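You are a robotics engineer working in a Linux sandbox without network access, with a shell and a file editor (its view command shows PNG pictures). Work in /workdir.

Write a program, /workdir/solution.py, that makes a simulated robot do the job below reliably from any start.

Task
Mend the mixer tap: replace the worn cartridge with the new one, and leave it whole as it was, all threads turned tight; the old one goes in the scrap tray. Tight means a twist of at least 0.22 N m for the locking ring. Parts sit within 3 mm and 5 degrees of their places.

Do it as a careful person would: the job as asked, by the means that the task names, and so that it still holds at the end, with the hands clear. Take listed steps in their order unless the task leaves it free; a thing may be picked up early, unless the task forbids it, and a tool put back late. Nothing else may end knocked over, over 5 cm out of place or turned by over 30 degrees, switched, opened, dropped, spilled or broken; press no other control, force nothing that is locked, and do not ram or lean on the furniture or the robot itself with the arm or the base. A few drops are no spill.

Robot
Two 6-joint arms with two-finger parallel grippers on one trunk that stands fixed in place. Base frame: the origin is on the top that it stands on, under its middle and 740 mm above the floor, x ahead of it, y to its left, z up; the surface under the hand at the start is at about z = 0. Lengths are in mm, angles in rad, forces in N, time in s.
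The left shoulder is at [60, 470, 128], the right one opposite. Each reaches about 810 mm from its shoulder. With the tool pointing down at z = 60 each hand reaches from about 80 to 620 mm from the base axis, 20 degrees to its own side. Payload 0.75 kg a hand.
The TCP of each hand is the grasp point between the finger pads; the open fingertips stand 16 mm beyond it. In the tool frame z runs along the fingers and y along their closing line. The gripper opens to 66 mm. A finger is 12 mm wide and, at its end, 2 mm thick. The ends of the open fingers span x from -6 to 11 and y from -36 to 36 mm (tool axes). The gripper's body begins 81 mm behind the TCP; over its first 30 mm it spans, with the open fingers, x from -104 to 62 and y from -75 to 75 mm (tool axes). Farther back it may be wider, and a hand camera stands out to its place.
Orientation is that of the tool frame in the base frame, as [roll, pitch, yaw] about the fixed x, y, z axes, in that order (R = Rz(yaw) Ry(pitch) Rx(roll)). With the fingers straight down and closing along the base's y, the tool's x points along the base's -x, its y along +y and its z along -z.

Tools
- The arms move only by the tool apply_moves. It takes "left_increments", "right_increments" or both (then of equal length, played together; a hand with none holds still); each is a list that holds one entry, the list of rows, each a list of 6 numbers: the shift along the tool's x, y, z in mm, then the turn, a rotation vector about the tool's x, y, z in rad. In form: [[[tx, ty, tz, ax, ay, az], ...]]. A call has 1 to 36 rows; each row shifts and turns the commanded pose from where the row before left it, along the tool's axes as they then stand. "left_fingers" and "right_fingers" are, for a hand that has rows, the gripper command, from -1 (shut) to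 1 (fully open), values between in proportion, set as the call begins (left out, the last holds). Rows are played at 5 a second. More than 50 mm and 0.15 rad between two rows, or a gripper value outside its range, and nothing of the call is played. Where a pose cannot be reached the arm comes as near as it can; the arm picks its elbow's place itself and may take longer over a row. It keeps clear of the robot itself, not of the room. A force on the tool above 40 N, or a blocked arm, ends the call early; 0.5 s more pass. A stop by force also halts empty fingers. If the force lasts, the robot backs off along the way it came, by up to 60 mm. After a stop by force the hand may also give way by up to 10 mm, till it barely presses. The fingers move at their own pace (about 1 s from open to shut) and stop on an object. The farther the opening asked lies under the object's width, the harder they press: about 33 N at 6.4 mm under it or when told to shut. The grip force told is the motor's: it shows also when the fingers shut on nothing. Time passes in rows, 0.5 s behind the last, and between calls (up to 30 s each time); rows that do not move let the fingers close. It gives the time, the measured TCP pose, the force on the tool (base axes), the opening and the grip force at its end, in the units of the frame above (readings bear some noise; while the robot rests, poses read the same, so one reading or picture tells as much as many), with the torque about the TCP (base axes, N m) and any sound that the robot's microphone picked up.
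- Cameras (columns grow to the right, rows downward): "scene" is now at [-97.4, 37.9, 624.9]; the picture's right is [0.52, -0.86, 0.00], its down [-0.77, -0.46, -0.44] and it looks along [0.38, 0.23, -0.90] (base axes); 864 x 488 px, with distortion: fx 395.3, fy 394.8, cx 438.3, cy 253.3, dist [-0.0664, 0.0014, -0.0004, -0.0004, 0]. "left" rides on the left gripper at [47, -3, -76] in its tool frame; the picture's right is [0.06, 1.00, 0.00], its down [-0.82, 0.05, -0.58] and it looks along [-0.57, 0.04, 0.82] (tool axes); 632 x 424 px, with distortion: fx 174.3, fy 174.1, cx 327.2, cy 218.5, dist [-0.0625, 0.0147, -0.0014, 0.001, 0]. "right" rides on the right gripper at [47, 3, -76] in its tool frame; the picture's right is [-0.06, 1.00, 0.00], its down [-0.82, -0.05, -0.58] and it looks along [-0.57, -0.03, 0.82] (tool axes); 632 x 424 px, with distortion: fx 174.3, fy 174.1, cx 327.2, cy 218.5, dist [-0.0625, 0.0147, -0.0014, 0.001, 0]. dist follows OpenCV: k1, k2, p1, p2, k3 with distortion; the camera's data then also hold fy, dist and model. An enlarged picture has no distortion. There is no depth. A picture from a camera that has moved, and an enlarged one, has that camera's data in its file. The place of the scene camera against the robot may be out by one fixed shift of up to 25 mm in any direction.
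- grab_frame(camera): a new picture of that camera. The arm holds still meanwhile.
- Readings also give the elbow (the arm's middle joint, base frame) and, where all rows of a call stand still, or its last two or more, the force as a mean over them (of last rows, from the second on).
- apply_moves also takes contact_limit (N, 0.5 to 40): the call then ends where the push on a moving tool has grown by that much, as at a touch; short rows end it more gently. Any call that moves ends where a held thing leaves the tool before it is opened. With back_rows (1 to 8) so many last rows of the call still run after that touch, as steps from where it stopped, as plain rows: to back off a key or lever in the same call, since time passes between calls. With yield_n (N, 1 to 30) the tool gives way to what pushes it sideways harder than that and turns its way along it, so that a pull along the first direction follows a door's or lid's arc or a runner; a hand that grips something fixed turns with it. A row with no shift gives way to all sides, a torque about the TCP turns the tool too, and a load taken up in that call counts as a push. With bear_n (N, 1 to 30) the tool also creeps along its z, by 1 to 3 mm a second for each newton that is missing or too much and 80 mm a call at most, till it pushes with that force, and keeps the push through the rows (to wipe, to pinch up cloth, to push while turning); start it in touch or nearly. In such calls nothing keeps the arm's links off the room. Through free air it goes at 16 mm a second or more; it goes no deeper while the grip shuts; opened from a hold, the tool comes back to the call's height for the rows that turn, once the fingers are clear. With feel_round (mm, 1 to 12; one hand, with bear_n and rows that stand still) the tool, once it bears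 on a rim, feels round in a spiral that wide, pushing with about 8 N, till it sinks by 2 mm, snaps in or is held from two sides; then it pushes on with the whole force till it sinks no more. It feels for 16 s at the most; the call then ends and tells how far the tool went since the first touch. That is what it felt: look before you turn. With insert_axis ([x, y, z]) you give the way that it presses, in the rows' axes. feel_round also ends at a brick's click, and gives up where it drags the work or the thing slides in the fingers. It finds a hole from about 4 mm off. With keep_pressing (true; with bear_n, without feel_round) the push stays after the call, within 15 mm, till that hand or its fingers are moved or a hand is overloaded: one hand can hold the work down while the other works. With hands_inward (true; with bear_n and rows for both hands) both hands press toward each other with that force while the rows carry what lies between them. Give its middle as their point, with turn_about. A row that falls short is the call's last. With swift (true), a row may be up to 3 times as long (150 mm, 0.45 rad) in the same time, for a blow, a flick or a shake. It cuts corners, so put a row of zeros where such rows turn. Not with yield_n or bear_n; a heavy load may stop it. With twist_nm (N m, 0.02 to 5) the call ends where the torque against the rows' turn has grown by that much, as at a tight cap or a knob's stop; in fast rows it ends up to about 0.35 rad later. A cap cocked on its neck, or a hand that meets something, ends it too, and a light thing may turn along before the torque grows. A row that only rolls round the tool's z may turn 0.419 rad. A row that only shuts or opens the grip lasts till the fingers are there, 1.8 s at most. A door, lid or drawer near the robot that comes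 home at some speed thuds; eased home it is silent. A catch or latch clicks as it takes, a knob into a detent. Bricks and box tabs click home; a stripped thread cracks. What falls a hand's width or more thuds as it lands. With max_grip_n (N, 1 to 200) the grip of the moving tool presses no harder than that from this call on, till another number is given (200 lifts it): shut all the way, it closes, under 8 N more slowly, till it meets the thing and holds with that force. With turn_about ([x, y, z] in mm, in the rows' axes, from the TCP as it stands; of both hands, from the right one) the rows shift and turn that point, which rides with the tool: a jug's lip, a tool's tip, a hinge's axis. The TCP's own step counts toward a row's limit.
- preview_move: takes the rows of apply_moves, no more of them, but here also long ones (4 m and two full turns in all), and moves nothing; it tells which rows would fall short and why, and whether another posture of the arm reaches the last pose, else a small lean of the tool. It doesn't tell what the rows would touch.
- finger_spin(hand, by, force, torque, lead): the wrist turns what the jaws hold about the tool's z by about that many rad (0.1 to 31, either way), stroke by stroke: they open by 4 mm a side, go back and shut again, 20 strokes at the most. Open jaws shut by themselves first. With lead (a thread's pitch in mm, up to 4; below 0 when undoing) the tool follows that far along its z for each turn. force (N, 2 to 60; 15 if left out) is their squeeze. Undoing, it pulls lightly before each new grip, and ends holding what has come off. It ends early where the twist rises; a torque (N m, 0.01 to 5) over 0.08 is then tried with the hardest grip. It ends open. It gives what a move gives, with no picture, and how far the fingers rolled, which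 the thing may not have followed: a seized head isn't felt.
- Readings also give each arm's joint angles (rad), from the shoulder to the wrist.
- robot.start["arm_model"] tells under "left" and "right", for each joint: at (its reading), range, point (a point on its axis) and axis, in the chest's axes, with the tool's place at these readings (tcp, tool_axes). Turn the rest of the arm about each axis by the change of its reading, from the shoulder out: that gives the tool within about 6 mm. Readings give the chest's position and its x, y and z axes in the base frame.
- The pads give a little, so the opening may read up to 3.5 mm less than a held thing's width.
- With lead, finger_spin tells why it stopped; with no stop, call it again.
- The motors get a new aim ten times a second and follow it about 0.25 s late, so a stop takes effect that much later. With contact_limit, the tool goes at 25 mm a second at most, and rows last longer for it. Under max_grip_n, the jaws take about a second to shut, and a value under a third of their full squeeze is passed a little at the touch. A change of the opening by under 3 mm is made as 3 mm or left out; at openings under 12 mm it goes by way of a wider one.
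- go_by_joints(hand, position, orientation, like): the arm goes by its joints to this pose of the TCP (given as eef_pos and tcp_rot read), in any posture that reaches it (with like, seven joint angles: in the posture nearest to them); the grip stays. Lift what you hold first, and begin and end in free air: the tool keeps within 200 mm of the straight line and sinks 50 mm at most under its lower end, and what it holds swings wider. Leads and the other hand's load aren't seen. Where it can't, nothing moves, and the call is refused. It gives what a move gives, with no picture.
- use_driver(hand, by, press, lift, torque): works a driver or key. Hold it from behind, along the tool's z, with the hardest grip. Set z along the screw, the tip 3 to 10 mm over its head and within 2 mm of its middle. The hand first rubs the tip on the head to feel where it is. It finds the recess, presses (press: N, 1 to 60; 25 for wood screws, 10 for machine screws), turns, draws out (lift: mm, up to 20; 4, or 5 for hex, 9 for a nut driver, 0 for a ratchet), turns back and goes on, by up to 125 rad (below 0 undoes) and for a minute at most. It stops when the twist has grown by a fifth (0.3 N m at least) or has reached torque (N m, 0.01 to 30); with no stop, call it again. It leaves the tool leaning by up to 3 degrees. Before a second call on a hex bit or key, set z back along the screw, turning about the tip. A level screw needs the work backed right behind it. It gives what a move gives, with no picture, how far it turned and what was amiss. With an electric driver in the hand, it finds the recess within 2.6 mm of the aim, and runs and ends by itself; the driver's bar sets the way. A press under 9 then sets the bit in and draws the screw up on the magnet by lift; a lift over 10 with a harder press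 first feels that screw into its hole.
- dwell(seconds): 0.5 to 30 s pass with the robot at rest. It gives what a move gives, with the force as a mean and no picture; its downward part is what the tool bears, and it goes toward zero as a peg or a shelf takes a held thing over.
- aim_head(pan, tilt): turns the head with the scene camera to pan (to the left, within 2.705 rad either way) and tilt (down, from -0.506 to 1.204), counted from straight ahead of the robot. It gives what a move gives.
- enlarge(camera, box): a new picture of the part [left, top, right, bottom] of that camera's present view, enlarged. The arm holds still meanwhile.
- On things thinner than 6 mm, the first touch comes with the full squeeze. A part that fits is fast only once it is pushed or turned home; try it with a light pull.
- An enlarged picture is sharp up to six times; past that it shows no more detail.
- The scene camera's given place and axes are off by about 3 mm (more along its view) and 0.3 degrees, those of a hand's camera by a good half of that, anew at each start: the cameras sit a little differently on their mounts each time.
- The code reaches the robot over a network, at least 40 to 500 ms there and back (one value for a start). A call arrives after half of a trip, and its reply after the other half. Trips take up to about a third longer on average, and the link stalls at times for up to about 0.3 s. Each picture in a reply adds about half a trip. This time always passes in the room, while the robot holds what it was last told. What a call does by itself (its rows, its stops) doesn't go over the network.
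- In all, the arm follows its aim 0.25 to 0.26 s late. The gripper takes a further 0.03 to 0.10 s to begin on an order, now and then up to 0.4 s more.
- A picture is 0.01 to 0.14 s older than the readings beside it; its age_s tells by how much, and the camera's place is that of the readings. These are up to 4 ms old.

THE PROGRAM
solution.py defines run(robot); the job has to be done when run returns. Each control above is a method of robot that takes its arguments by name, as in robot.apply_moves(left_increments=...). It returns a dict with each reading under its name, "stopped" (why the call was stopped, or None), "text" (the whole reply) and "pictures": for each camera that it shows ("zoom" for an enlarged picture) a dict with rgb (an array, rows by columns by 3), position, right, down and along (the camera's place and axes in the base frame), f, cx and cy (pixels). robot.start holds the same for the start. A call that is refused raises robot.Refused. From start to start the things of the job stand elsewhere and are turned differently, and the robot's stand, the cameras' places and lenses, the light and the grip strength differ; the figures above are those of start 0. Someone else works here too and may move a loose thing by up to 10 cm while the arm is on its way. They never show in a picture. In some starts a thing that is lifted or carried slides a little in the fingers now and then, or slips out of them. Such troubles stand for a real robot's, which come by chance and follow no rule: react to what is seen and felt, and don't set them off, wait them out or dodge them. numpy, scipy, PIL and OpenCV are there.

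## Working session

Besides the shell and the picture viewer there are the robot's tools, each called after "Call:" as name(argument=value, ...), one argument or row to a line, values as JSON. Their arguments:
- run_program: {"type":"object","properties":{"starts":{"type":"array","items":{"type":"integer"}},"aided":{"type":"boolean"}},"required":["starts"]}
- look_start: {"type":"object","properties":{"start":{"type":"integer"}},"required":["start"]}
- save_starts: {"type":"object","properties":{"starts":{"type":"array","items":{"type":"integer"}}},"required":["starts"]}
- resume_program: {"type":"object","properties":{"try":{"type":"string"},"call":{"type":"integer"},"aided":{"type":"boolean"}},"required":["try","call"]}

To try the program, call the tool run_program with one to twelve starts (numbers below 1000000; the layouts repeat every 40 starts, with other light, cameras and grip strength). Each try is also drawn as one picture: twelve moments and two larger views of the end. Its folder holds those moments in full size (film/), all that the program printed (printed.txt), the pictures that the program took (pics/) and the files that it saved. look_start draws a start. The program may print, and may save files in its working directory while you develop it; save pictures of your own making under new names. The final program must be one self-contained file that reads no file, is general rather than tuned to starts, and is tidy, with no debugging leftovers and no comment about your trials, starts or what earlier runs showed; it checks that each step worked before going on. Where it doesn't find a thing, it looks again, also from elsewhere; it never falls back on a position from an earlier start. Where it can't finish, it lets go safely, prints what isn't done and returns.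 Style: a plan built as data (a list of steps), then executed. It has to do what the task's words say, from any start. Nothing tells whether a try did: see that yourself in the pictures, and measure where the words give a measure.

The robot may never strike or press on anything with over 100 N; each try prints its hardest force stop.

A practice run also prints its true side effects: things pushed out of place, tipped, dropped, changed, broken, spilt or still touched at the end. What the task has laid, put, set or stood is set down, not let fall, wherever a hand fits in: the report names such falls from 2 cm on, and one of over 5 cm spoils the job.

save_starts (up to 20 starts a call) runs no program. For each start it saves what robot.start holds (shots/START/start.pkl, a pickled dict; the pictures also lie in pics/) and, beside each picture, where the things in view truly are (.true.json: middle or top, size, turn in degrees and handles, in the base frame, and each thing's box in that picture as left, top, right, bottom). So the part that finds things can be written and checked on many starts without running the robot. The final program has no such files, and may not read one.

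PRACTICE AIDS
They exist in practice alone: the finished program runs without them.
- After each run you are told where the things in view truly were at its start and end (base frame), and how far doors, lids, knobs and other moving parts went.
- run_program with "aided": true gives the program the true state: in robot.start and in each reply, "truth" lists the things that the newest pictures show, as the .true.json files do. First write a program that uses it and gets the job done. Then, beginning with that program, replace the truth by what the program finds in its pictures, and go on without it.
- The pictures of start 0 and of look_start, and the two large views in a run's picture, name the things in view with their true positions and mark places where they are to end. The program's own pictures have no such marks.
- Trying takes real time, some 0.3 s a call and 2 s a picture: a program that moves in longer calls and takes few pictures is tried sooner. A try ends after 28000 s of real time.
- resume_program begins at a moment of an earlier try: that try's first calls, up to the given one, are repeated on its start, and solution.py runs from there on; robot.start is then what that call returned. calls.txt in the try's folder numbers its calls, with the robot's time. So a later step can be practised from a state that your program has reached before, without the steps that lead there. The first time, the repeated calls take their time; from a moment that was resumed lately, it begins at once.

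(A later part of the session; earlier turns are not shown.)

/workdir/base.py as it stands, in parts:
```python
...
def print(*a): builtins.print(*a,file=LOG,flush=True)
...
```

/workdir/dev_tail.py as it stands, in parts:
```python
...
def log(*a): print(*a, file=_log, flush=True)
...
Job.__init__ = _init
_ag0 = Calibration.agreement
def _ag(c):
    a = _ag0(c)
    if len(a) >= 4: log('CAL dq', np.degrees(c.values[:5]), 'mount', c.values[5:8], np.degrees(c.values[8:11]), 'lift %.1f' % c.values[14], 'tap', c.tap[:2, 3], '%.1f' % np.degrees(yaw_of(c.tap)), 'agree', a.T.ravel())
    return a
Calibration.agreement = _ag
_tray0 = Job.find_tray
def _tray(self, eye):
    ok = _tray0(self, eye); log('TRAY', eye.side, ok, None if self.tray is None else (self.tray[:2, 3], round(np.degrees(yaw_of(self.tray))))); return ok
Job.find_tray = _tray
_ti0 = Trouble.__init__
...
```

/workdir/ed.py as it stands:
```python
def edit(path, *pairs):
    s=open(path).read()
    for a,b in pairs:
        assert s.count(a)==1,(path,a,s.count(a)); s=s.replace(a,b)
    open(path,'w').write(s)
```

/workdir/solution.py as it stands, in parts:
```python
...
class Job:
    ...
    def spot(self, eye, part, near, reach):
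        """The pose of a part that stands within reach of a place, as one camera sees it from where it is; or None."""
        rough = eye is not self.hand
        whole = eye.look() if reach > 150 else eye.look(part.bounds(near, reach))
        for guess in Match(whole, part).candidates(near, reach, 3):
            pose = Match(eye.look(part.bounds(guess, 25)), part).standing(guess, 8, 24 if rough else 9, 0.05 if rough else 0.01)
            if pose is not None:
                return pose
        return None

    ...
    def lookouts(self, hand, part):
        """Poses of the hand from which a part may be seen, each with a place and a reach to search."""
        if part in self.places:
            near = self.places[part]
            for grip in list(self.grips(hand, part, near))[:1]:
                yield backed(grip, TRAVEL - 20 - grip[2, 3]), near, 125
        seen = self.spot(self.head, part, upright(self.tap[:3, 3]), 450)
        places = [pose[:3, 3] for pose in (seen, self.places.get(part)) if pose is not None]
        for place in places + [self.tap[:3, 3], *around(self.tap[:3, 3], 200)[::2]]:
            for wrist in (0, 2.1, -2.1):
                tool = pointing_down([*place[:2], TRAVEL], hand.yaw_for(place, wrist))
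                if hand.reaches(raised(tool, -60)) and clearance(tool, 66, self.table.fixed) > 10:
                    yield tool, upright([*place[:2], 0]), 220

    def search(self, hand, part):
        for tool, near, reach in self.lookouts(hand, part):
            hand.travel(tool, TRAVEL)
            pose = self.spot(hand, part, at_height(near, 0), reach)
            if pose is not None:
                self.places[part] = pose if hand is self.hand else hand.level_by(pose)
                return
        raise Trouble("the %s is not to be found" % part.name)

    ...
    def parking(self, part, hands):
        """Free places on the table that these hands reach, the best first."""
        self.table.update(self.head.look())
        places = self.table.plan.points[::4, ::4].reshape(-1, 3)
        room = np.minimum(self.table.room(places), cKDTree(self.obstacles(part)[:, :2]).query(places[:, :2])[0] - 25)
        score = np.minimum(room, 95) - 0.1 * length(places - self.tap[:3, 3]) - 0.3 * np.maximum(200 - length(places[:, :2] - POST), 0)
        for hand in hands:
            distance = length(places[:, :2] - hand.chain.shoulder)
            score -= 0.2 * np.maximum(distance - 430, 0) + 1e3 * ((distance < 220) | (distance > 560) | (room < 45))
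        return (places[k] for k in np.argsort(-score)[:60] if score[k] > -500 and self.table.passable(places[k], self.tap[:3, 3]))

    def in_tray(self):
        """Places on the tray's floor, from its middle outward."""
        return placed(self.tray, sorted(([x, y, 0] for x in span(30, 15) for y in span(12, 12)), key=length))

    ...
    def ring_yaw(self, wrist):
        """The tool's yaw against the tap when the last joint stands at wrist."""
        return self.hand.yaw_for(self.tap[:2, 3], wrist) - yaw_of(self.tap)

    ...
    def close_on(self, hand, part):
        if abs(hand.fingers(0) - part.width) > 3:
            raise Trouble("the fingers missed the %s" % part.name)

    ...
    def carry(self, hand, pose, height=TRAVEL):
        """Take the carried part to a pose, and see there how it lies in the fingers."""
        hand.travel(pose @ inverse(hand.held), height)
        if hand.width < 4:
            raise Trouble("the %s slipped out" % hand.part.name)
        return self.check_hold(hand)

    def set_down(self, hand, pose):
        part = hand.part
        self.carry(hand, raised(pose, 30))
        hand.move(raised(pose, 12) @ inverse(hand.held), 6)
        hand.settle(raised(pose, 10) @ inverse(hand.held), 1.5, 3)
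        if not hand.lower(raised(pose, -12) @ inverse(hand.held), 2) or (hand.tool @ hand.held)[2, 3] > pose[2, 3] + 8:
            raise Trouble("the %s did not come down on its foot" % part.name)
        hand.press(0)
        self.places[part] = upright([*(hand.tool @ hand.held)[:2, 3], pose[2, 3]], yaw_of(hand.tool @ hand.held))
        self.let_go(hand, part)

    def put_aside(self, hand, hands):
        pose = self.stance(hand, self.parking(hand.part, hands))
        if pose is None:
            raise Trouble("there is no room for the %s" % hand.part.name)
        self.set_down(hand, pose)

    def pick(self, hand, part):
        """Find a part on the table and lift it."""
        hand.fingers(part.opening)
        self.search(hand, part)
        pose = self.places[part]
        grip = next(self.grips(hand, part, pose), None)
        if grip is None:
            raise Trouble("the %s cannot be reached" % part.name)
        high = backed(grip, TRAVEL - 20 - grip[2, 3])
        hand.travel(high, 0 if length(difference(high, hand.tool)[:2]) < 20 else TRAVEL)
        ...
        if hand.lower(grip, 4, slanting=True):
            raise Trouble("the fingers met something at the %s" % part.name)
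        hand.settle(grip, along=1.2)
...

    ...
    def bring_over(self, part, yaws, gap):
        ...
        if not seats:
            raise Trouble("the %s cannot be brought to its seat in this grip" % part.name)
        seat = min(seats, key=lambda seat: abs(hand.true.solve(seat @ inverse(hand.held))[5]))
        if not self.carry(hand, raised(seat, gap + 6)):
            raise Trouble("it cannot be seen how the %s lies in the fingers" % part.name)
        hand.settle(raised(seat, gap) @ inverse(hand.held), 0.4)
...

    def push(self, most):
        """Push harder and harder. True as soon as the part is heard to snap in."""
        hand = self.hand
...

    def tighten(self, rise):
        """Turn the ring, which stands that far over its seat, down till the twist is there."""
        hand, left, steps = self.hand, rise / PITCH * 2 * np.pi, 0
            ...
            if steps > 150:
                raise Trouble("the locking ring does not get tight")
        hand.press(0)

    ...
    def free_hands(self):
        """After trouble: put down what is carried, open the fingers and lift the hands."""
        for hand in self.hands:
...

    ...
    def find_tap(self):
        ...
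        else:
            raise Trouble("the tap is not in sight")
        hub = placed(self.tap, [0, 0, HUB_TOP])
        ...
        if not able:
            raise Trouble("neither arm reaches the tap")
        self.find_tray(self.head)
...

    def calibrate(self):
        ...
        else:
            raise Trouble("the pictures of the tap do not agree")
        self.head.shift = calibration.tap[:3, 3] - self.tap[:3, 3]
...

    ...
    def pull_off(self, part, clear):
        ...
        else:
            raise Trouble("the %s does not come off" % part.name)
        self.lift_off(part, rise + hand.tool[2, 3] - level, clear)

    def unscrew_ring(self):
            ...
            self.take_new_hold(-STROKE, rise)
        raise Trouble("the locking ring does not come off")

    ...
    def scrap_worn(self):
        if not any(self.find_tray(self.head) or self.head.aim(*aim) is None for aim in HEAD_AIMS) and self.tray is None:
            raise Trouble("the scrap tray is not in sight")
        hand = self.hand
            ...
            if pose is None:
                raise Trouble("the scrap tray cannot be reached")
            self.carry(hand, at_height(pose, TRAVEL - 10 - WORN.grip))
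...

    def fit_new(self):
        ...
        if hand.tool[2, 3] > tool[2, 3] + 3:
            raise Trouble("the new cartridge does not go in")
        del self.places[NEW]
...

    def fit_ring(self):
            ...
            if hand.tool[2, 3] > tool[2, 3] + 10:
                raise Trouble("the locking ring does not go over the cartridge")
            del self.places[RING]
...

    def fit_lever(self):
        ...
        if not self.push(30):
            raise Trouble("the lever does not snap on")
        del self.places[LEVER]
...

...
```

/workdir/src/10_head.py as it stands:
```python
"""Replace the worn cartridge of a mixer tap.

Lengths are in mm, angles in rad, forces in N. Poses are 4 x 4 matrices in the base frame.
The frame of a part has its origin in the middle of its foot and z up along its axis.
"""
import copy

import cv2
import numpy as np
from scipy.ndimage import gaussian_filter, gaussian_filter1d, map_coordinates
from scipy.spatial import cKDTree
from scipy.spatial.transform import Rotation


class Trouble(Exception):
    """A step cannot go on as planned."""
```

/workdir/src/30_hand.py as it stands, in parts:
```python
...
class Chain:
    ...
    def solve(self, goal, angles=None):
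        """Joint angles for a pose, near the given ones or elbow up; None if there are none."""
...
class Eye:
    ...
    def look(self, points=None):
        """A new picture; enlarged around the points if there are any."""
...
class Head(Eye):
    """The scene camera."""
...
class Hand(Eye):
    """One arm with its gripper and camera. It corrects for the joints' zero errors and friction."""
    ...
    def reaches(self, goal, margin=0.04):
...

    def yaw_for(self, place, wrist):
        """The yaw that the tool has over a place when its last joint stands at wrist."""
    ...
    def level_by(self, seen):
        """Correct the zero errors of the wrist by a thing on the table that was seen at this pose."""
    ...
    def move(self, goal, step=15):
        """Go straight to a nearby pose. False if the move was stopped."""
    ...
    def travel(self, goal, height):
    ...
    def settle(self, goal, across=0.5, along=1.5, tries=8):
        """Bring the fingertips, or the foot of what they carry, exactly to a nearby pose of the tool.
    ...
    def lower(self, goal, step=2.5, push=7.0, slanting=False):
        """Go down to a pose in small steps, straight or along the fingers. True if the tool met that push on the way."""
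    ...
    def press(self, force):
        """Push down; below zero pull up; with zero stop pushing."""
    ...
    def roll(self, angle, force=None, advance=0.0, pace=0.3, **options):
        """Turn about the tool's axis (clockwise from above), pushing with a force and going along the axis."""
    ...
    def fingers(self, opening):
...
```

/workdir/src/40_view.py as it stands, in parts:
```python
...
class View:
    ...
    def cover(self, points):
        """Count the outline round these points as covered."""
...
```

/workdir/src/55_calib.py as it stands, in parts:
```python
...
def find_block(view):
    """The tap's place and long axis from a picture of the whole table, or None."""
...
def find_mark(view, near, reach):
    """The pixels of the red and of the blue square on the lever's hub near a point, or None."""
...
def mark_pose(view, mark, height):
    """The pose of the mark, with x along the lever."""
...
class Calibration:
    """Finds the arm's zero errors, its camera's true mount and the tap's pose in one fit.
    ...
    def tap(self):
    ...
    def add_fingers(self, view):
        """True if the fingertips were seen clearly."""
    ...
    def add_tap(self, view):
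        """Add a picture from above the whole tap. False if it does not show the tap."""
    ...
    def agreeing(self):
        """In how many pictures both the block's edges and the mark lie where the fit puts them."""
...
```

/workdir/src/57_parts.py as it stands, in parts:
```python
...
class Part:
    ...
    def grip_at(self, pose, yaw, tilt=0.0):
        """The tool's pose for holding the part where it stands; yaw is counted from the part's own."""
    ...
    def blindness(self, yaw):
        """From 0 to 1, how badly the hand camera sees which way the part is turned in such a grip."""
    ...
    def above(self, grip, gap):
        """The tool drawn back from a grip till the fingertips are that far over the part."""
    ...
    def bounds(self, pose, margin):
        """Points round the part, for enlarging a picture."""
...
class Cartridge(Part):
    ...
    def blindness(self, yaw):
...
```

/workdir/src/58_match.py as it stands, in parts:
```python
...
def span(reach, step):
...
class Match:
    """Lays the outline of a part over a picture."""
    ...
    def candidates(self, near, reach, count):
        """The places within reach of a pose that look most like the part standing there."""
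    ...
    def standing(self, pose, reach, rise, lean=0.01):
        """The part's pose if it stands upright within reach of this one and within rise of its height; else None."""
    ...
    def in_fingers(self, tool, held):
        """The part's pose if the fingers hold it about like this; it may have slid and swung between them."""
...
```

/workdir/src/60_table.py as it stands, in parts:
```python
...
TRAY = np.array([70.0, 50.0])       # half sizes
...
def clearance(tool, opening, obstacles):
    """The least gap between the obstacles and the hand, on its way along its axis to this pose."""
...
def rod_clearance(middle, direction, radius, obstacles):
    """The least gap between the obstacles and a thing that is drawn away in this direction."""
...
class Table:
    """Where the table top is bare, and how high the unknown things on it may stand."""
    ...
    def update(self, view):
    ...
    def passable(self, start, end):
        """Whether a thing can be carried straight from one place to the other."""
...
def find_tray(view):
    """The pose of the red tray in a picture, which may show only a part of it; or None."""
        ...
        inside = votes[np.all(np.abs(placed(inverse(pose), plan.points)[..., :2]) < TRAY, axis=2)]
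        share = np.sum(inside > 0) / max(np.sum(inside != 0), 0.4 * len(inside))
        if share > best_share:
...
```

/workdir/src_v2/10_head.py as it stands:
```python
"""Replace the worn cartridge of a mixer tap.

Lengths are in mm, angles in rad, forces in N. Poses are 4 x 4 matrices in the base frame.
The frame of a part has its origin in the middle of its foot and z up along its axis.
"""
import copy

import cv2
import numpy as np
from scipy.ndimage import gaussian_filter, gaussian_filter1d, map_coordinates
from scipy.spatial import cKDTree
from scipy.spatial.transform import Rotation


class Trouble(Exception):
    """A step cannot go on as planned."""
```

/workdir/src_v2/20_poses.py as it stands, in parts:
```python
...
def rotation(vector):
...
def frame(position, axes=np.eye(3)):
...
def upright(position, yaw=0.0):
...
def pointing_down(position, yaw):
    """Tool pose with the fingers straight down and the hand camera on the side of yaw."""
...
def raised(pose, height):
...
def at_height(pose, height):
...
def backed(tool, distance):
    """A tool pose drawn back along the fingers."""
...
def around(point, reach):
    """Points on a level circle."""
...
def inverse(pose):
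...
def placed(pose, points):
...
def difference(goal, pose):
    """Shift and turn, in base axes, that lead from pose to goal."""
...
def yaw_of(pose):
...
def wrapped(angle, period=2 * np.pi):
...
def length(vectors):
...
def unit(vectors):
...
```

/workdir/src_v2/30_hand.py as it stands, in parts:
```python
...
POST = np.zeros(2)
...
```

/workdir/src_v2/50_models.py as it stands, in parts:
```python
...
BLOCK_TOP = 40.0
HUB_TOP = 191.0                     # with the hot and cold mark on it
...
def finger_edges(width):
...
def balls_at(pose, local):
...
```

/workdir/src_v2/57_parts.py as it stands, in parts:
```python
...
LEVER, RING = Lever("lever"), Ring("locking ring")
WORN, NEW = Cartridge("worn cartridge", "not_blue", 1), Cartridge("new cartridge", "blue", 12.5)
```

```bash
cd /workdir && sed -i 's/0.4 \* len(inside)/0.3 * len(inside)/' src/60_table.py && cat > src/70_job.py <<'E'
# ---------------------------------------------------------------- the job

TRAVEL = 232.0                      # height of the tool between places
TILTS = [0.0, 0.17, -0.17, 0.34, -0.34, 0.5, -0.5]
PITCH = 2.0 / (2 * np.pi)           # of the ring's thread, per rad
THREAD = 6.0                        # the ring's way from the start of the thread to its seat
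STROKE = 2.7                        # the last joint turns this far to either side on the ring
TIGHT = 0.48                        # N m as read: 0.22, the wrist's own friction and a margin
HEAD_AIMS = [(0.1, 1.12), (0.6, 1.0), (-0.5, 1.0)]


class Job:
    def __init__(self, robot):
        self.head = Head(robot)
        self.hands = [Hand(robot, side) for side in ("left", "right")]
        self.hand = None            # the one that works at the tap
        self.tap = self.table = self.tray = None
        self.places = {}            # where the parts that are off the tap were last seen

    def seat(self, part):
        return raised(self.tap, part.seat)

    def other(self, hand):
        return self.hands[hand is self.hands[0]]

    # -- looking

    def spot(self, eye, part, near, reach):
        """The pose of a part that stands within reach of a place, as one camera sees it from where it is; or None."""
        rise, lean = (9, 0.01) if eye is self.hand else (24, 0.05)
        whole = eye.look() if reach > 150 else eye.look(part.bounds(near, reach))
        for guess in Match(whole, part).candidates(near, reach, 3):
            pose = Match(eye.look(part.bounds(guess, 25)), part).standing(guess, 8, rise, lean)
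            if pose is not None:
                return pose
        return None

    def lookouts(self, hand, part):
        """Poses of the hand from which a part may be seen, each with a place and a reach to search."""
        if part in self.places:
            near = self.places[part]
            for grip in islice(self.grips(hand, part, near), 1):
                yield backed(grip, TRAVEL - 20 - grip[2, 3]), at_height(near, 0), 125
        seen = self.spot(self.head, part, self.tap, 450)
        places = [pose[:3, 3] for pose in (seen, self.places.get(part)) if pose is not None]
        for place in places + [self.tap[:3, 3], *around(self.tap[:3, 3], 200)[::2]]:
            toward = place[:2] - hand.chain.shoulder
            nearest = hand.chain.shoulder + unit(toward) * np.clip(length(toward), 230, 520)
            for wrist in (np.pi - 0.3, 1, -1):
                tool = pointing_down([*nearest, TRAVEL], hand.yaw_for(nearest, wrist))
                if clearance(tool, 66, self.table.fixed) > 10 and length(nearest - POST) > 150:
                    yield tool, upright([*place[:2], 0]), 220
        for wrist in (0, 2.1, -2.1):
            yield pointing_down([*self.tap[:2, 3], TRAVEL], hand.yaw_for(self.tap[:2, 3], wrist)), raised(self.tap, BLOCK_TOP), 90

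    def search(self, hand, part):
        for tool, near, reach in self.lookouts(hand, part):
            hand.travel(tool, TRAVEL)
            pose = self.spot(hand, part, near, reach)
            if pose is not None:
                self.places[part] = pose if hand is self.hand or near[2, 3] > 0 else hand.level_by(pose)
                return
        raise Trouble("the %s is not to be found" % part.name)

    def see_on_tap(self, part, wrist=None):
        """The pose of a part on the tap in the frame of its seat, or None. With a wrist angle, the hand goes there first."""
        hand, seat = self.hand, self.seat(part)
        for change in (0, 1.0):
            if wrist is not None or change:
                wrist = hand.angles[5] if wrist is None else wrist
                tool = part.grip_at(seat, self.yaw_on_tap(wrist - change * np.sign(wrist + 0.01)))
                hand.travel(part.above(tool, 12), TRAVEL if length((hand.tool - seat)[:2, 3]) > 15 else 0)
            pose = Match(hand.look(part.bounds(raised(seat, 8), 18)), part).standing(raised(seat, 9), 3, 15)
            if pose is not None:
                return inverse(seat) @ pose
        return None

    def is_on_tap(self, part):
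        """Whether a part is on the tap. If it left the fingers there, this is looked at."""
        if part not in self.places:
            return True
        if self.hand.part is part or length((self.places[part] - self.tap)[:2, 3]) > 40:
            return False
        self.use(self.hand)
        self.hand.fingers(part.opening)
        self.hand.travel(pointing_down([*self.tap[:2, 3], TRAVEL + 5], self.hand.yaw_for(self.tap[:2, 3], 0)), TRAVEL)
        if self.see_on_tap(part) is None:
            return False
        del self.places[part]
        return True

    def is_seated(self, part, play):
        """Whether a part is seen on the tap, the right way round and no more than play over its seat."""
        seen = self.see_on_tap(part, None if length((self.hand.tool - self.tap)[:2, 3]) < 15 else 0)
        if seen is None:
            self.places[part] = self.tap
            return False
        return seen[2, 3] < play and abs(wrapped(yaw_of(seen), part.period)) < 0.065

    def check_hold(self, hand):
        """Measure how the part lies in the fingers now. False if that cannot be seen."""
        part = hand.part
        for margin in (12, 30):
            pose = Match(hand.look(part.bounds(hand.tool @ hand.held, margin)), part).in_fingers(hand.tool, hand.held)
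            if pose is not None:
                hand.held = inverse(hand.tool) @ pose
                return True
            if hand.fingers(0) < 4:
                raise Trouble("the %s slipped out" % part.name)
        return False

    def see_tray(self, eye):
        view = eye.look()
        if eye is not self.head and eye.part is not None:
            view.cover(eye.part.bounds(eye.tool @ eye.held, 4))
        tray = find_tray(view)
        self.tray = self.tray if tray is None else tray
        return tray is not None

    def search_tray(self):
        if self.see_tray(self.head):
            return True
        for aim in HEAD_AIMS[::-1]:
            self.head.aim(*aim)
            if self.see_tray(self.head):
                break
        self.head.aim(*HEAD_AIMS[0])
        return self.tray is not None

    # -- choosing

    def obstacles(self, but):
        loose = [balls_at(pose, part.balls) for part, pose in self.places.items() if part is not but]
        return np.vstack([self.table.fixed, *loose])

    def grips(self, hand, part, pose):
        """The tool poses in which the hand can take a part from where it stands, the best first."""
        obstacles, found = self.obstacles(part), []
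        obstacles = obstacles[(length(obstacles[:, :2] - pose[:2, 3]) < 260) & (obstacles[:, 2] > pose[2, 3] - 15)]
        obstacles = np.vstack([obstacles, [0, 0, -1e3, 0]])
        for tilt in TILTS:
            for yaw in part.grip_yaws:
                grip = part.grip_at(pose, yaw, tilt)
                gap = min(clearance(grip, part.opening, obstacles), 22,
                          10 + rod_clearance(placed(pose, [0, 0, 2 * part.radius]), -grip[:3, 2], part.radius, obstacles))
                wrist = wrapped(yaw_of(grip) - hand.yaw_for(grip[:2, 3], 0))
                if gap > 0 and abs(wrist) < 2.95:
                    found.append((gap - part.tilt_cost * abs(tilt) - abs(wrist) - 6 * part.blindness(yaw), grip))
        found.sort(key=lambda option: -option[0])
        return (grip for _, grip in found if hand.reaches(grip) and hand.reaches(backed(grip, 45)))

    def can_take(self, hand, part):
        return next(self.grips(hand, part, self.places[part]), None) is not None

    def parking(self, part, hands):
        """Free places on the table that these hands reach, the best first."""
        self.table.update(self.head.look())
        places = self.table.plan.points[::4, ::4].reshape(-1, 3)
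        room = np.minimum(self.table.room(places), cKDTree(self.obstacles(part)[:, :2]).query(places[:, :2])[0] - 25)
        score = np.minimum(room, 95) - 0.1 * length(places - self.tap[:3, 3]) - 0.3 * np.maximum(200 - length(places[:, :2] - POST), 0)
        for hand in hands:
            distance = length(places[:, :2] - hand.chain.shoulder)
            score -= 0.2 * np.maximum(distance - 430, 0) + 1e3 * ((distance < 220) | (distance > 560) | (room < 45))
        return (places[k] for k in np.argsort(-score)[:60] if score[k] > -500 and self.table.passable(places[k], self.tap[:3, 3]))

    def tray_places(self):
        """Places on the tray's floor, from its middle outward."""
        return placed(self.tray, sorted(([x, y, 0] for x in span(30, 15) for y in span(12, 12)), key=length))

    def in_tray(self, pose, margin):
        return bool(np.all(np.abs((inverse(self.tray) @ pose)[:2, 3]) < TRAY - margin))

    def stance(self, hand, part, held, places):
        """The best pose for standing a part, held like this, at the first of these places that has room for it."""
        obstacles = self.obstacles(part)
        nearest = cKDTree(obstacles[:, :2])
        for place in places:
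            found = []
            for wrist in np.arange(-2.4, 2.5, 0.4):
                pose = upright(place, hand.yaw_for(place, wrist) - yaw_of(inverse(held)))
                tool, own = pose @ inverse(held), balls_at(pose, part.balls)
                gap = min(clearance(tool, part.opening, obstacles), rod_clearance(place, [0, 0, 1], part.radius, obstacles) + 4, 40)
                if place[2] == 0:
                    gap = min(gap, (self.table.room(own) - own[:, 3]).min(), (nearest.query(own[:, :2])[0] - own[:, 3] - 25).min())
                if gap > 8 and hand.reaches(tool) and hand.reaches(raised(tool, 35)):
                    found.append((gap - 2 * abs(wrist - hand.angles[5]) - abs(wrist), pose))
            if found:
                return max(found, key=lambda option: option[0])[1]
        return None

    def yaw_on_tap(self, wrist):
        """The tool's yaw against the tap when the last joint stands at wrist."""
        return self.hand.yaw_for(self.tap[:2, 3], wrist) - yaw_of(self.tap)

    # -- handling

    def withdraw(self, hand):
        if length((hand.home - hand.tool)[:3, 3]) > 60:
            hand.travel(hand.home, TRAVEL + 10)

    def use(self, hand):
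        """Get a hand ready for work, with the other one out of its way."""
        self.withdraw(self.other(hand))
        if not hand.measured:
            Calibration(hand).add_fingers(hand.look(finger_edges(hand.width)[0]))

    def grasp(self, hand, part, pose, grip):
        """From just above a part at a pose, go down to a grip and shut the fingers."""
        hand.settle(part.above(grip, 8), 0.8)
        if hand.lower(grip, 4, slanting=True):
            if hand.tool[2, 3] > grip[2, 3] + 5:
                raise Trouble("the fingers met something at the %s" % part.name)
            grip = at_height(grip, hand.tool[2, 3] + 2)
        for too_low in (0, 2.5, 5):
            hand.settle(backed(grip, too_low), along=1.2)
            if hand.fingers(0) < part.width + 8:
                break
            hand.fingers(part.opening)
        if abs(hand.width - part.width) > 3:
            raise Trouble("the fingers missed the %s" % part.name)
        hand.held = inverse(hand.tool) @ pose

    def let_go(self, hand, part):
        hand.fingers(part.opening)
        hand.part = None
        hand.move(part.above(hand.tool, 12), 6)

    def carry(self, hand, pose):
        """Take the carried part to a pose, and see there how it lies in the fingers."""
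        hand.travel(pose @ inverse(hand.held), TRAVEL + max(0, hand.held[2, 3] - 62))
        return self.check_hold(hand)

    def set_down(self, hand, pose):
        """Stand the carried part, which hangs over a pose, there."""
        part = hand.part
        hand.move(raised(pose, 12) @ inverse(hand.held), 6)
        hand.settle(raised(pose, 10) @ inverse(hand.held), 1.5, 3)
        if not hand.lower(raised(pose, -12) @ inverse(hand.held), 2) or (hand.tool @ hand.held)[2, 3] > pose[2, 3] + 8:
            raise Trouble("the %s did not come down on its foot" % part.name)
        hand.press(0)
        self.places[part] = upright([*(hand.tool @ hand.held)[:2, 3], pose[2, 3]], yaw_of(hand.tool @ hand.held))
        self.let_go(hand, part)

    def put_aside(self, hand, hands):
        pose = self.stance(hand, hand.part, hand.held, self.parking(hand.part, hands))
        if pose is None:
            raise Trouble("there is no room for the %s" % hand.part.name)
        self.carry(hand, raised(pose, 30))
        self.set_down(hand, pose)

    def pick(self, hand, part):
        """Find a part and lift it. False if it has to be looked for again or stands out of this hand's reach."""
        self.use(hand)
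        hand.fingers(part.opening)
        self.search(hand, part)
        pose = self.places[part]
        grip = next(self.grips(hand, part, pose), None)
        if grip is None:
            return False
        high = backed(grip, TRAVEL - 20 - grip[2, 3])
        hand.travel(high, 0 if length((high - hand.tool)[:2, 3]) < 20 else TRAVEL)
        hand.move(part.above(grip, 16))
        seen = Match(hand.look(part.bounds(pose, 18)), part).standing(pose, 9, 6, 0.01 if hand is self.hand else 0.03)
        if seen is None:
            hand.move(high)
            return False
        self.places[part] = seen
        turn = wrapped(yaw_of(seen) - yaw_of(pose)) if part is LEVER else 0
        self.grasp(hand, part, seen, upright(seen[:3, 3], turn) @ frame(-pose[:3, 3]) @ grip)
        hand.part = part
        hand.move(backed(hand.tool, 8), 3)
        hand.move(backed(hand.tool, 30 if abs(grip[2, 2]) > 0.995 else 110))
        self.check_hold(hand)
        return True

    def fetch(self, hand, part):
        """Get a part into this hand from wherever it is, by way of the other hand if need be."""
        other = self.other(hand)
        for _ in range(8):
            if hand.part is part:
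                return
            if other.part is part:
                self.put_aside(other, self.hands)
            elif self.is_on_tap(part):
                self.take_off(part)
            elif not self.can_take(hand, part) and self.can_take(other, part):
                self.pick(other, part)
            else:
                self.pick(hand, part)
        raise Trouble("the %s cannot be picked up" % part.name)

    def grip_on_tap(self, part, wrist):
        """Take hold of a part on the tap, with the last joint as near to wrist as may be. Gives its height over its seat."""
        hand = self.hand
        self.use(hand)
        hand.fingers(part.opening)

        def wrist_for(yaw):
            """The wrist angle that suits the part when it is turned by yaw."""
            return wrist + wrapped(yaw - self.yaw_on_tap(wrist), min(part.period, np.pi))

        seen = self.see_on_tap(part, wrist_for(0))
        if seen is None:
            raise Trouble("the %s is not to be seen on the tap" % part.name)
        pose = self.seat(part) @ upright([0, 0, seen[2, 3]], yaw_of(seen))
        grip = part.grip_at(at_height(self.tap, pose[2, 3]), self.yaw_on_tap(wrist_for(yaw_of(seen))))
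        if length(difference(part.above(grip, 12), hand.tool)[3:]) > 0.1:
            hand.travel(part.above(grip, 12), 0)
        self.grasp(hand, part, pose, grip)
        return seen[2, 3]

    def take_new_hold(self, wrist, rise):
        """Open, swing the last joint round and take hold of the ring, which stands that far over its seat, again."""
        hand, pose = self.hand, raised(self.seat(RING), rise)
        hand.press(0)
        hand.fingers(RING.opening)
        hand.roll(hand.angles[5] - wrist, pace=0.41)
        hand.settle(RING.grip_at(pose, self.yaw_on_tap(wrist)), 1.0, 2.0)
        if abs(hand.fingers(0) - RING.width) > 3:
            raise Trouble("the fingers missed the locking ring")
        hand.held = inverse(hand.tool) @ pose

    def pull_loose(self, part):
        hand = self.hand
        self.grip_on_tap(part, 0)
        level = hand.tool[2, 3]
        for force in np.arange(1, 30, 1.5):
            hand.press(-force)
            if hand.tool[2, 3] > level + 2.5:
                return
        raise Trouble("the %s does not come off" % part.name)

    def unscrew(self):
        hand = self.hand
        rise = self.grip_on_tap(RING, -STROKE)
        for _ in range(8):
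            start = hand.angles[5]
            for _ in range(3):
                turn = min(STROKE - hand.angles[5], 2 * STROKE / 3)
                hand.roll(-turn, 0, -PITCH * turn)
            rise = min(rise + PITCH * (hand.angles[5] - start), THREAD)
            if rise > THREAD - 0.6:
                level = hand.tool[2, 3]
                hand.move(raised(hand.tool, 8), 3)
                if hand.tool[2, 3] > level + 4.5:
                    return
            self.take_new_hold(-STROKE, rise)
        raise Trouble("the locking ring does not come off")

    def take_off(self, part):
        """Loosen a part and lift it clear of the tap."""
        hand = self.hand
        if part is RING:
            self.unscrew()
        else:
            self.pull_loose(part)
        hand.part, self.places[part] = part, self.tap
        clear = upright([*self.tap[:2, 3], part.seat + part.clear], yaw_of(hand.tool @ hand.held))
        if not any(hand.move(clear @ inverse(hand.held), 3) or hand.width < 4 for _ in range(3)):
            raise Trouble("the %s is stuck on the tap" % part.name)
        self.check_hold(hand)

    def bring_over(self, part, gap):
        """Fetch a part and hold it exactly that far above its seat. Gives the tool's pose for the seated part."""
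        hand = self.hand
        self.fetch(hand, part)
        if part is RING:
            yaws = [self.yaw_on_tap(STROKE) - yaw_of(inverse(hand.held))] if hand.held[2, 2] < -0.992 else []
        else:
            yaws = np.arange(0, 6, part.period)
        seats = [self.seat(part) @ upright([0, 0, 0], yaw) for yaw in yaws]
        seats = [seat for seat in seats if all(hand.reaches(raised(seat, z) @ inverse(hand.held)) for z in (0, gap))]
        if not seats:
            raise Trouble("the %s cannot be brought to its seat in this grip" % part.name)
        seat = min(seats, key=lambda seat: abs(hand.true.solve(seat @ inverse(hand.held))[5]))
        if not self.carry(hand, raised(seat, gap + 6)):
            raise Trouble("it cannot be seen how the %s lies in the fingers" % part.name)
        hand.settle(raised(seat, gap) @ inverse(hand.held), 0.4)
        return seat @ inverse(hand.held)

    def push(self, most):
        """Push harder and harder. True as soon as the part is heard to snap in."""
        hand, snapped = self.hand, False
        for force in np.arange(3, most + 1, 2):
            hand.press(force)
            snapped = "snap" in hand.heard
            if snapped:
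                break
        hand.press(0)
        return snapped

    def leave_on_tap(self, part, play):
        self.places.pop(part, None)
        self.let_go(self.hand, part)
        if not self.is_seated(part, play):
            raise Trouble("the %s does not sit right" % part.name)

    def tighten(self, rise):
        """Turn the ring, which stands that far over its seat, down till the twist is there."""
        hand, turned = self.hand, 0.0
        for _ in range(150):
            if -hand.twist > TIGHT:
                return hand.press(0)
            left = rise / PITCH - turned
            if hand.angles[5] < 0.1 - STROKE or length((hand.tool - self.tap)[:2, 3]) > 3.5:
                self.take_new_hold(STROKE, max(left, 0) * PITCH)
            before = hand.angles[5]
            if -hand.twist < 0.2:
                turn = min(np.clip(left - 1.8, 0.15, 0.9), before + STROKE, 0.04 + max(turned, 0))
                hand.roll(turn, 3, PITCH * turn, twist_nm=0.6)
            else:
                hand.roll(0.02)
            turned += before - hand.angles[5]
        raise Trouble("the locking ring does not get tight")

    def free_hands(self):
        """After trouble: put down what is carried, open the fingers and lift the hands."""
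        for hand in self.hands:
            if hand.part is not None and hand.fingers(0) < 4:
                self.places[hand.part], hand.part = upright([*hand.tool[:2, 3], 0]), None
            if hand.part is not None:
                hand.move(backed(hand.tool, np.clip(TRAVEL - 15 - hand.tool[2, 3], 0, 60)), 4)
                self.put_aside(hand, [hand])
            if hand.tool[2, 3] < TRAVEL - 30:
                hand.press(0)
                hand.fingers(min(hand.width + 20, 66))
                hand.move(backed(hand.tool, TRAVEL - 20 - hand.tool[2, 3]), 8)

    # -- the steps of the plan

    def find_tap(self):
        for aim in HEAD_AIMS:
            self.tap = find_block(self.head.aim(*aim))
            if self.tap is not None:
                break
        else:
            raise Trouble("the tap is not in sight")
        hub = placed(self.tap, [0, 0, HUB_TOP])
        close = self.head.look(around(hub, 70))
        mark = find_mark(close, hub, 70)
        if mark is not None:
            self.tap = at_height(mark_pose(close, mark, HUB_TOP), 0)
        able = [hand for hand in self.hands if hand.reaches(pointing_down(hub + [0, 0, 20], hand.yaw_for(hub, 0)))]
        if not able:
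            raise Trouble("neither arm reaches the tap")
        goal = self.tray if self.search_tray() else self.tap
        self.hand = min(able, key=lambda hand: length(goal[:2, 3] - hand.chain.shoulder))

    def calibrate(self):
        hand, calibration, overview = self.hand, Calibration(self.hand), self.head.look()
        calibration.origin = self.tap
        self.withdraw(self.other(hand))
        for wrist, aside, height in [(0, 0, 255), (-2.1, 20, 236), (0, 20, 236), (2.1, 20, 236),
                                     (1, 0, 250), (-1, 10, 250), (2.8, 0, 240)]:
            middle = calibration.tap[:3, 3]
            yaw = hand.yaw_for(middle, wrist)
            hand.travel(pointing_down(middle + rotation([0, 0, yaw]) @ [-aside / 2, aside, height], yaw), height)
            if not calibration.fingers:
                calibration.add_fingers(hand.look(finger_edges(hand.width)[0]))
            calibration.add_tap(hand.look(np.vstack([around(middle + [0, 0, BLOCK_TOP], 105), around(middle + [0, 0, HUB_TOP], 30)])))
            if calibration.agreeing() >= 4:
                break
        else:
            raise Trouble("the pictures of the tap do not agree")
        self.head.shift = calibration.tap[:3, 3] - self.tap[:3, 3]
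        overview.pose = frame(self.head.shift) @ overview.pose
        self.tap = calibration.tap
        self.table = Table(overview, self.tap)

    def find_new(self):
        pose = self.spot(self.hand, NEW, self.tap, 260)
        if pose is None:
            self.search(self.hand, NEW)
        else:
            self.places[NEW] = pose

    def remove(self, part):
        if self.is_on_tap(part):
            self.take_off(part)
        elif self.hand.part is not part:
            self.search(self.hand, part)
        if self.hand.part is part:
            self.put_aside(self.hand, [self.hand])

    def scrap_worn(self):
        if not self.search_tray():
            raise Trouble("the scrap tray is not in sight")
        for _ in range(5):
            plain = inverse(WORN.grip_at(np.eye(4), 0))
            able = [hand for hand in (self.hand, self.other(self.hand)) if self.stance(hand, WORN, plain, self.tray_places()) is not None]
            if not able:
                raise Trouble("the scrap tray cannot be reached")
            hand = able[0]
            self.fetch(hand, WORN)
            pose = self.stance(hand, WORN, hand.held, self.tray_places())
            if pose is None:
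                raise Trouble("the scrap tray cannot be reached in this grip")
            self.carry(hand, raised(pose, 45))
            if not self.see_tray(hand):
                hand.move(at_height(hand.tool, TRAVEL - 10))
                self.see_tray(hand) or self.search_tray()
            elif self.in_tray(pose, 32):
                self.set_down(hand, pose)
                self.see_tray(hand)
                if self.in_tray(self.places[WORN], 15):
                    return
        raise Trouble("the worn cartridge is not in the scrap tray")

    def fit_new(self):
        hand = self.hand
        if self.is_on_tap(NEW) and self.is_seated(NEW, 4.5):
            return
        tool = self.bring_over(NEW, 38)
        hand.lower(raised(tool, 1), 2, 10)
        self.push(11)
        if hand.tool[2, 3] > tool[2, 3] + 3:
            raise Trouble("the new cartridge does not go in")
        self.leave_on_tap(NEW, 4.5)

    def fit_ring(self):
        hand = self.hand
        if self.is_on_tap(RING) and self.is_seated(RING, 1.5):
            rise = self.grip_on_tap(RING, STROKE)
        else:
            tool, rise = self.bring_over(RING, 55), THREAD
            hand.lower(tool, 2.5, 6)
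            if hand.tool[2, 3] > tool[2, 3] + THREAD + 4:
                raise Trouble("the locking ring does not go over the cartridge")
            hand.part = None
            del self.places[RING]
        self.tighten(rise)
        self.leave_on_tap(RING, 1.5)

    def fit_lever(self):
        tool = self.bring_over(LEVER, 30)
        self.hand.lower(raised(tool, 2), 2.5, 10)
        if not self.push(33):
            raise Trouble("the lever does not snap on")
        self.leave_on_tap(LEVER, 2)

    def finish(self):
        for hand in self.hands:
            self.withdraw(hand)


E
cat > src/80_plan.py <<'E'
PLAN = [
    ("find the tap", Job.find_tap),
    ("measure the arm against the tap", Job.calibrate),
    ("find the new cartridge", Job.find_new),
    ("pull the lever off and put it aside", Job.remove, LEVER),
    ("unscrew the locking ring and put it aside", Job.remove, RING),
    ("pull the worn cartridge out and put it in the scrap tray", Job.scrap_worn),
    ("put the new cartridge in", Job.fit_new),
    ("screw the locking ring tight", Job.fit_ring),
    ("push the lever on", Job.fit_lever),
    ("take the hands away", Job.finish),
]
ATTEMPTS = 4


def attempt(robot, action, *arguments):
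    """Do an action. False, with the reason printed, if it ran into trouble."""
    try:
        action(*arguments)
        return True
    except (Trouble, robot.Refused) as trouble:
        print("Trouble: %s." % trouble)
        return False


def run(robot):
    job = Job(robot)
    for number, (_, step, *arguments) in enumerate(PLAN):
        for _ in range(ATTEMPTS):
            if attempt(robot, step, job, *arguments):
                break
            attempt(robot, job.free_hands)
        else:
            attempt(robot, job.finish)
            print("Not done: %s." % "; ".join(name for name, *_ in PLAN[number:]))
            return
    print("The tap is mended.")
E
python3 - <<'E'
from ed import edit
edit('src/10_head.py',("import copy\n","import copy\nfrom itertools import islice\n"))
edit('dev_tail.py',
("""_ag0 = Calibration.agreement
def _ag(c):
    a = _ag0(c)
    if len(a) >= 4: log('CAL dq', np.degrees(c.values[:5]), 'mount', c.values[5:8], np.degrees(c.values[8:11]), 'lift %.1f' % c.values[14], 'tap', c.tap[:2, 3], '%.1f' % np.degrees(yaw_of(c.tap)), 'agree', a.T.ravel())
    return a
Calibration.agreement = _ag
_tray0 = Job.find_tray""","""_ag0 = Calibration.agreeing
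def _ag(c):
    a = _ag0(c)
    if len(c.sights) >= 4: log('CAL dq', np.degrees(c.values[:5]), 'mount', c.values[5:8], np.degrees(c.values[8:11]), 'lift %.1f' % c.values[14], 'tap', c.tap[:2, 3], '%.1f' % np.degrees(yaw_of(c.tap)), 'agree', a, len(c.sights))
    return a
Calibration.agreeing = _ag
_ref0 = Match.refine
def _ref(self, *a):
    pose, share = _ref0(self, *a); self.share = max(getattr(self, 'share', 0), share); return pose, share
Match.refine = _ref
_tray0 = Job.see_tray"""),("Job.find_tray = _tray","Job.see_tray = _tray"))
E
./build.sh dev_tail.py
```

```text
1839 solution.py
```

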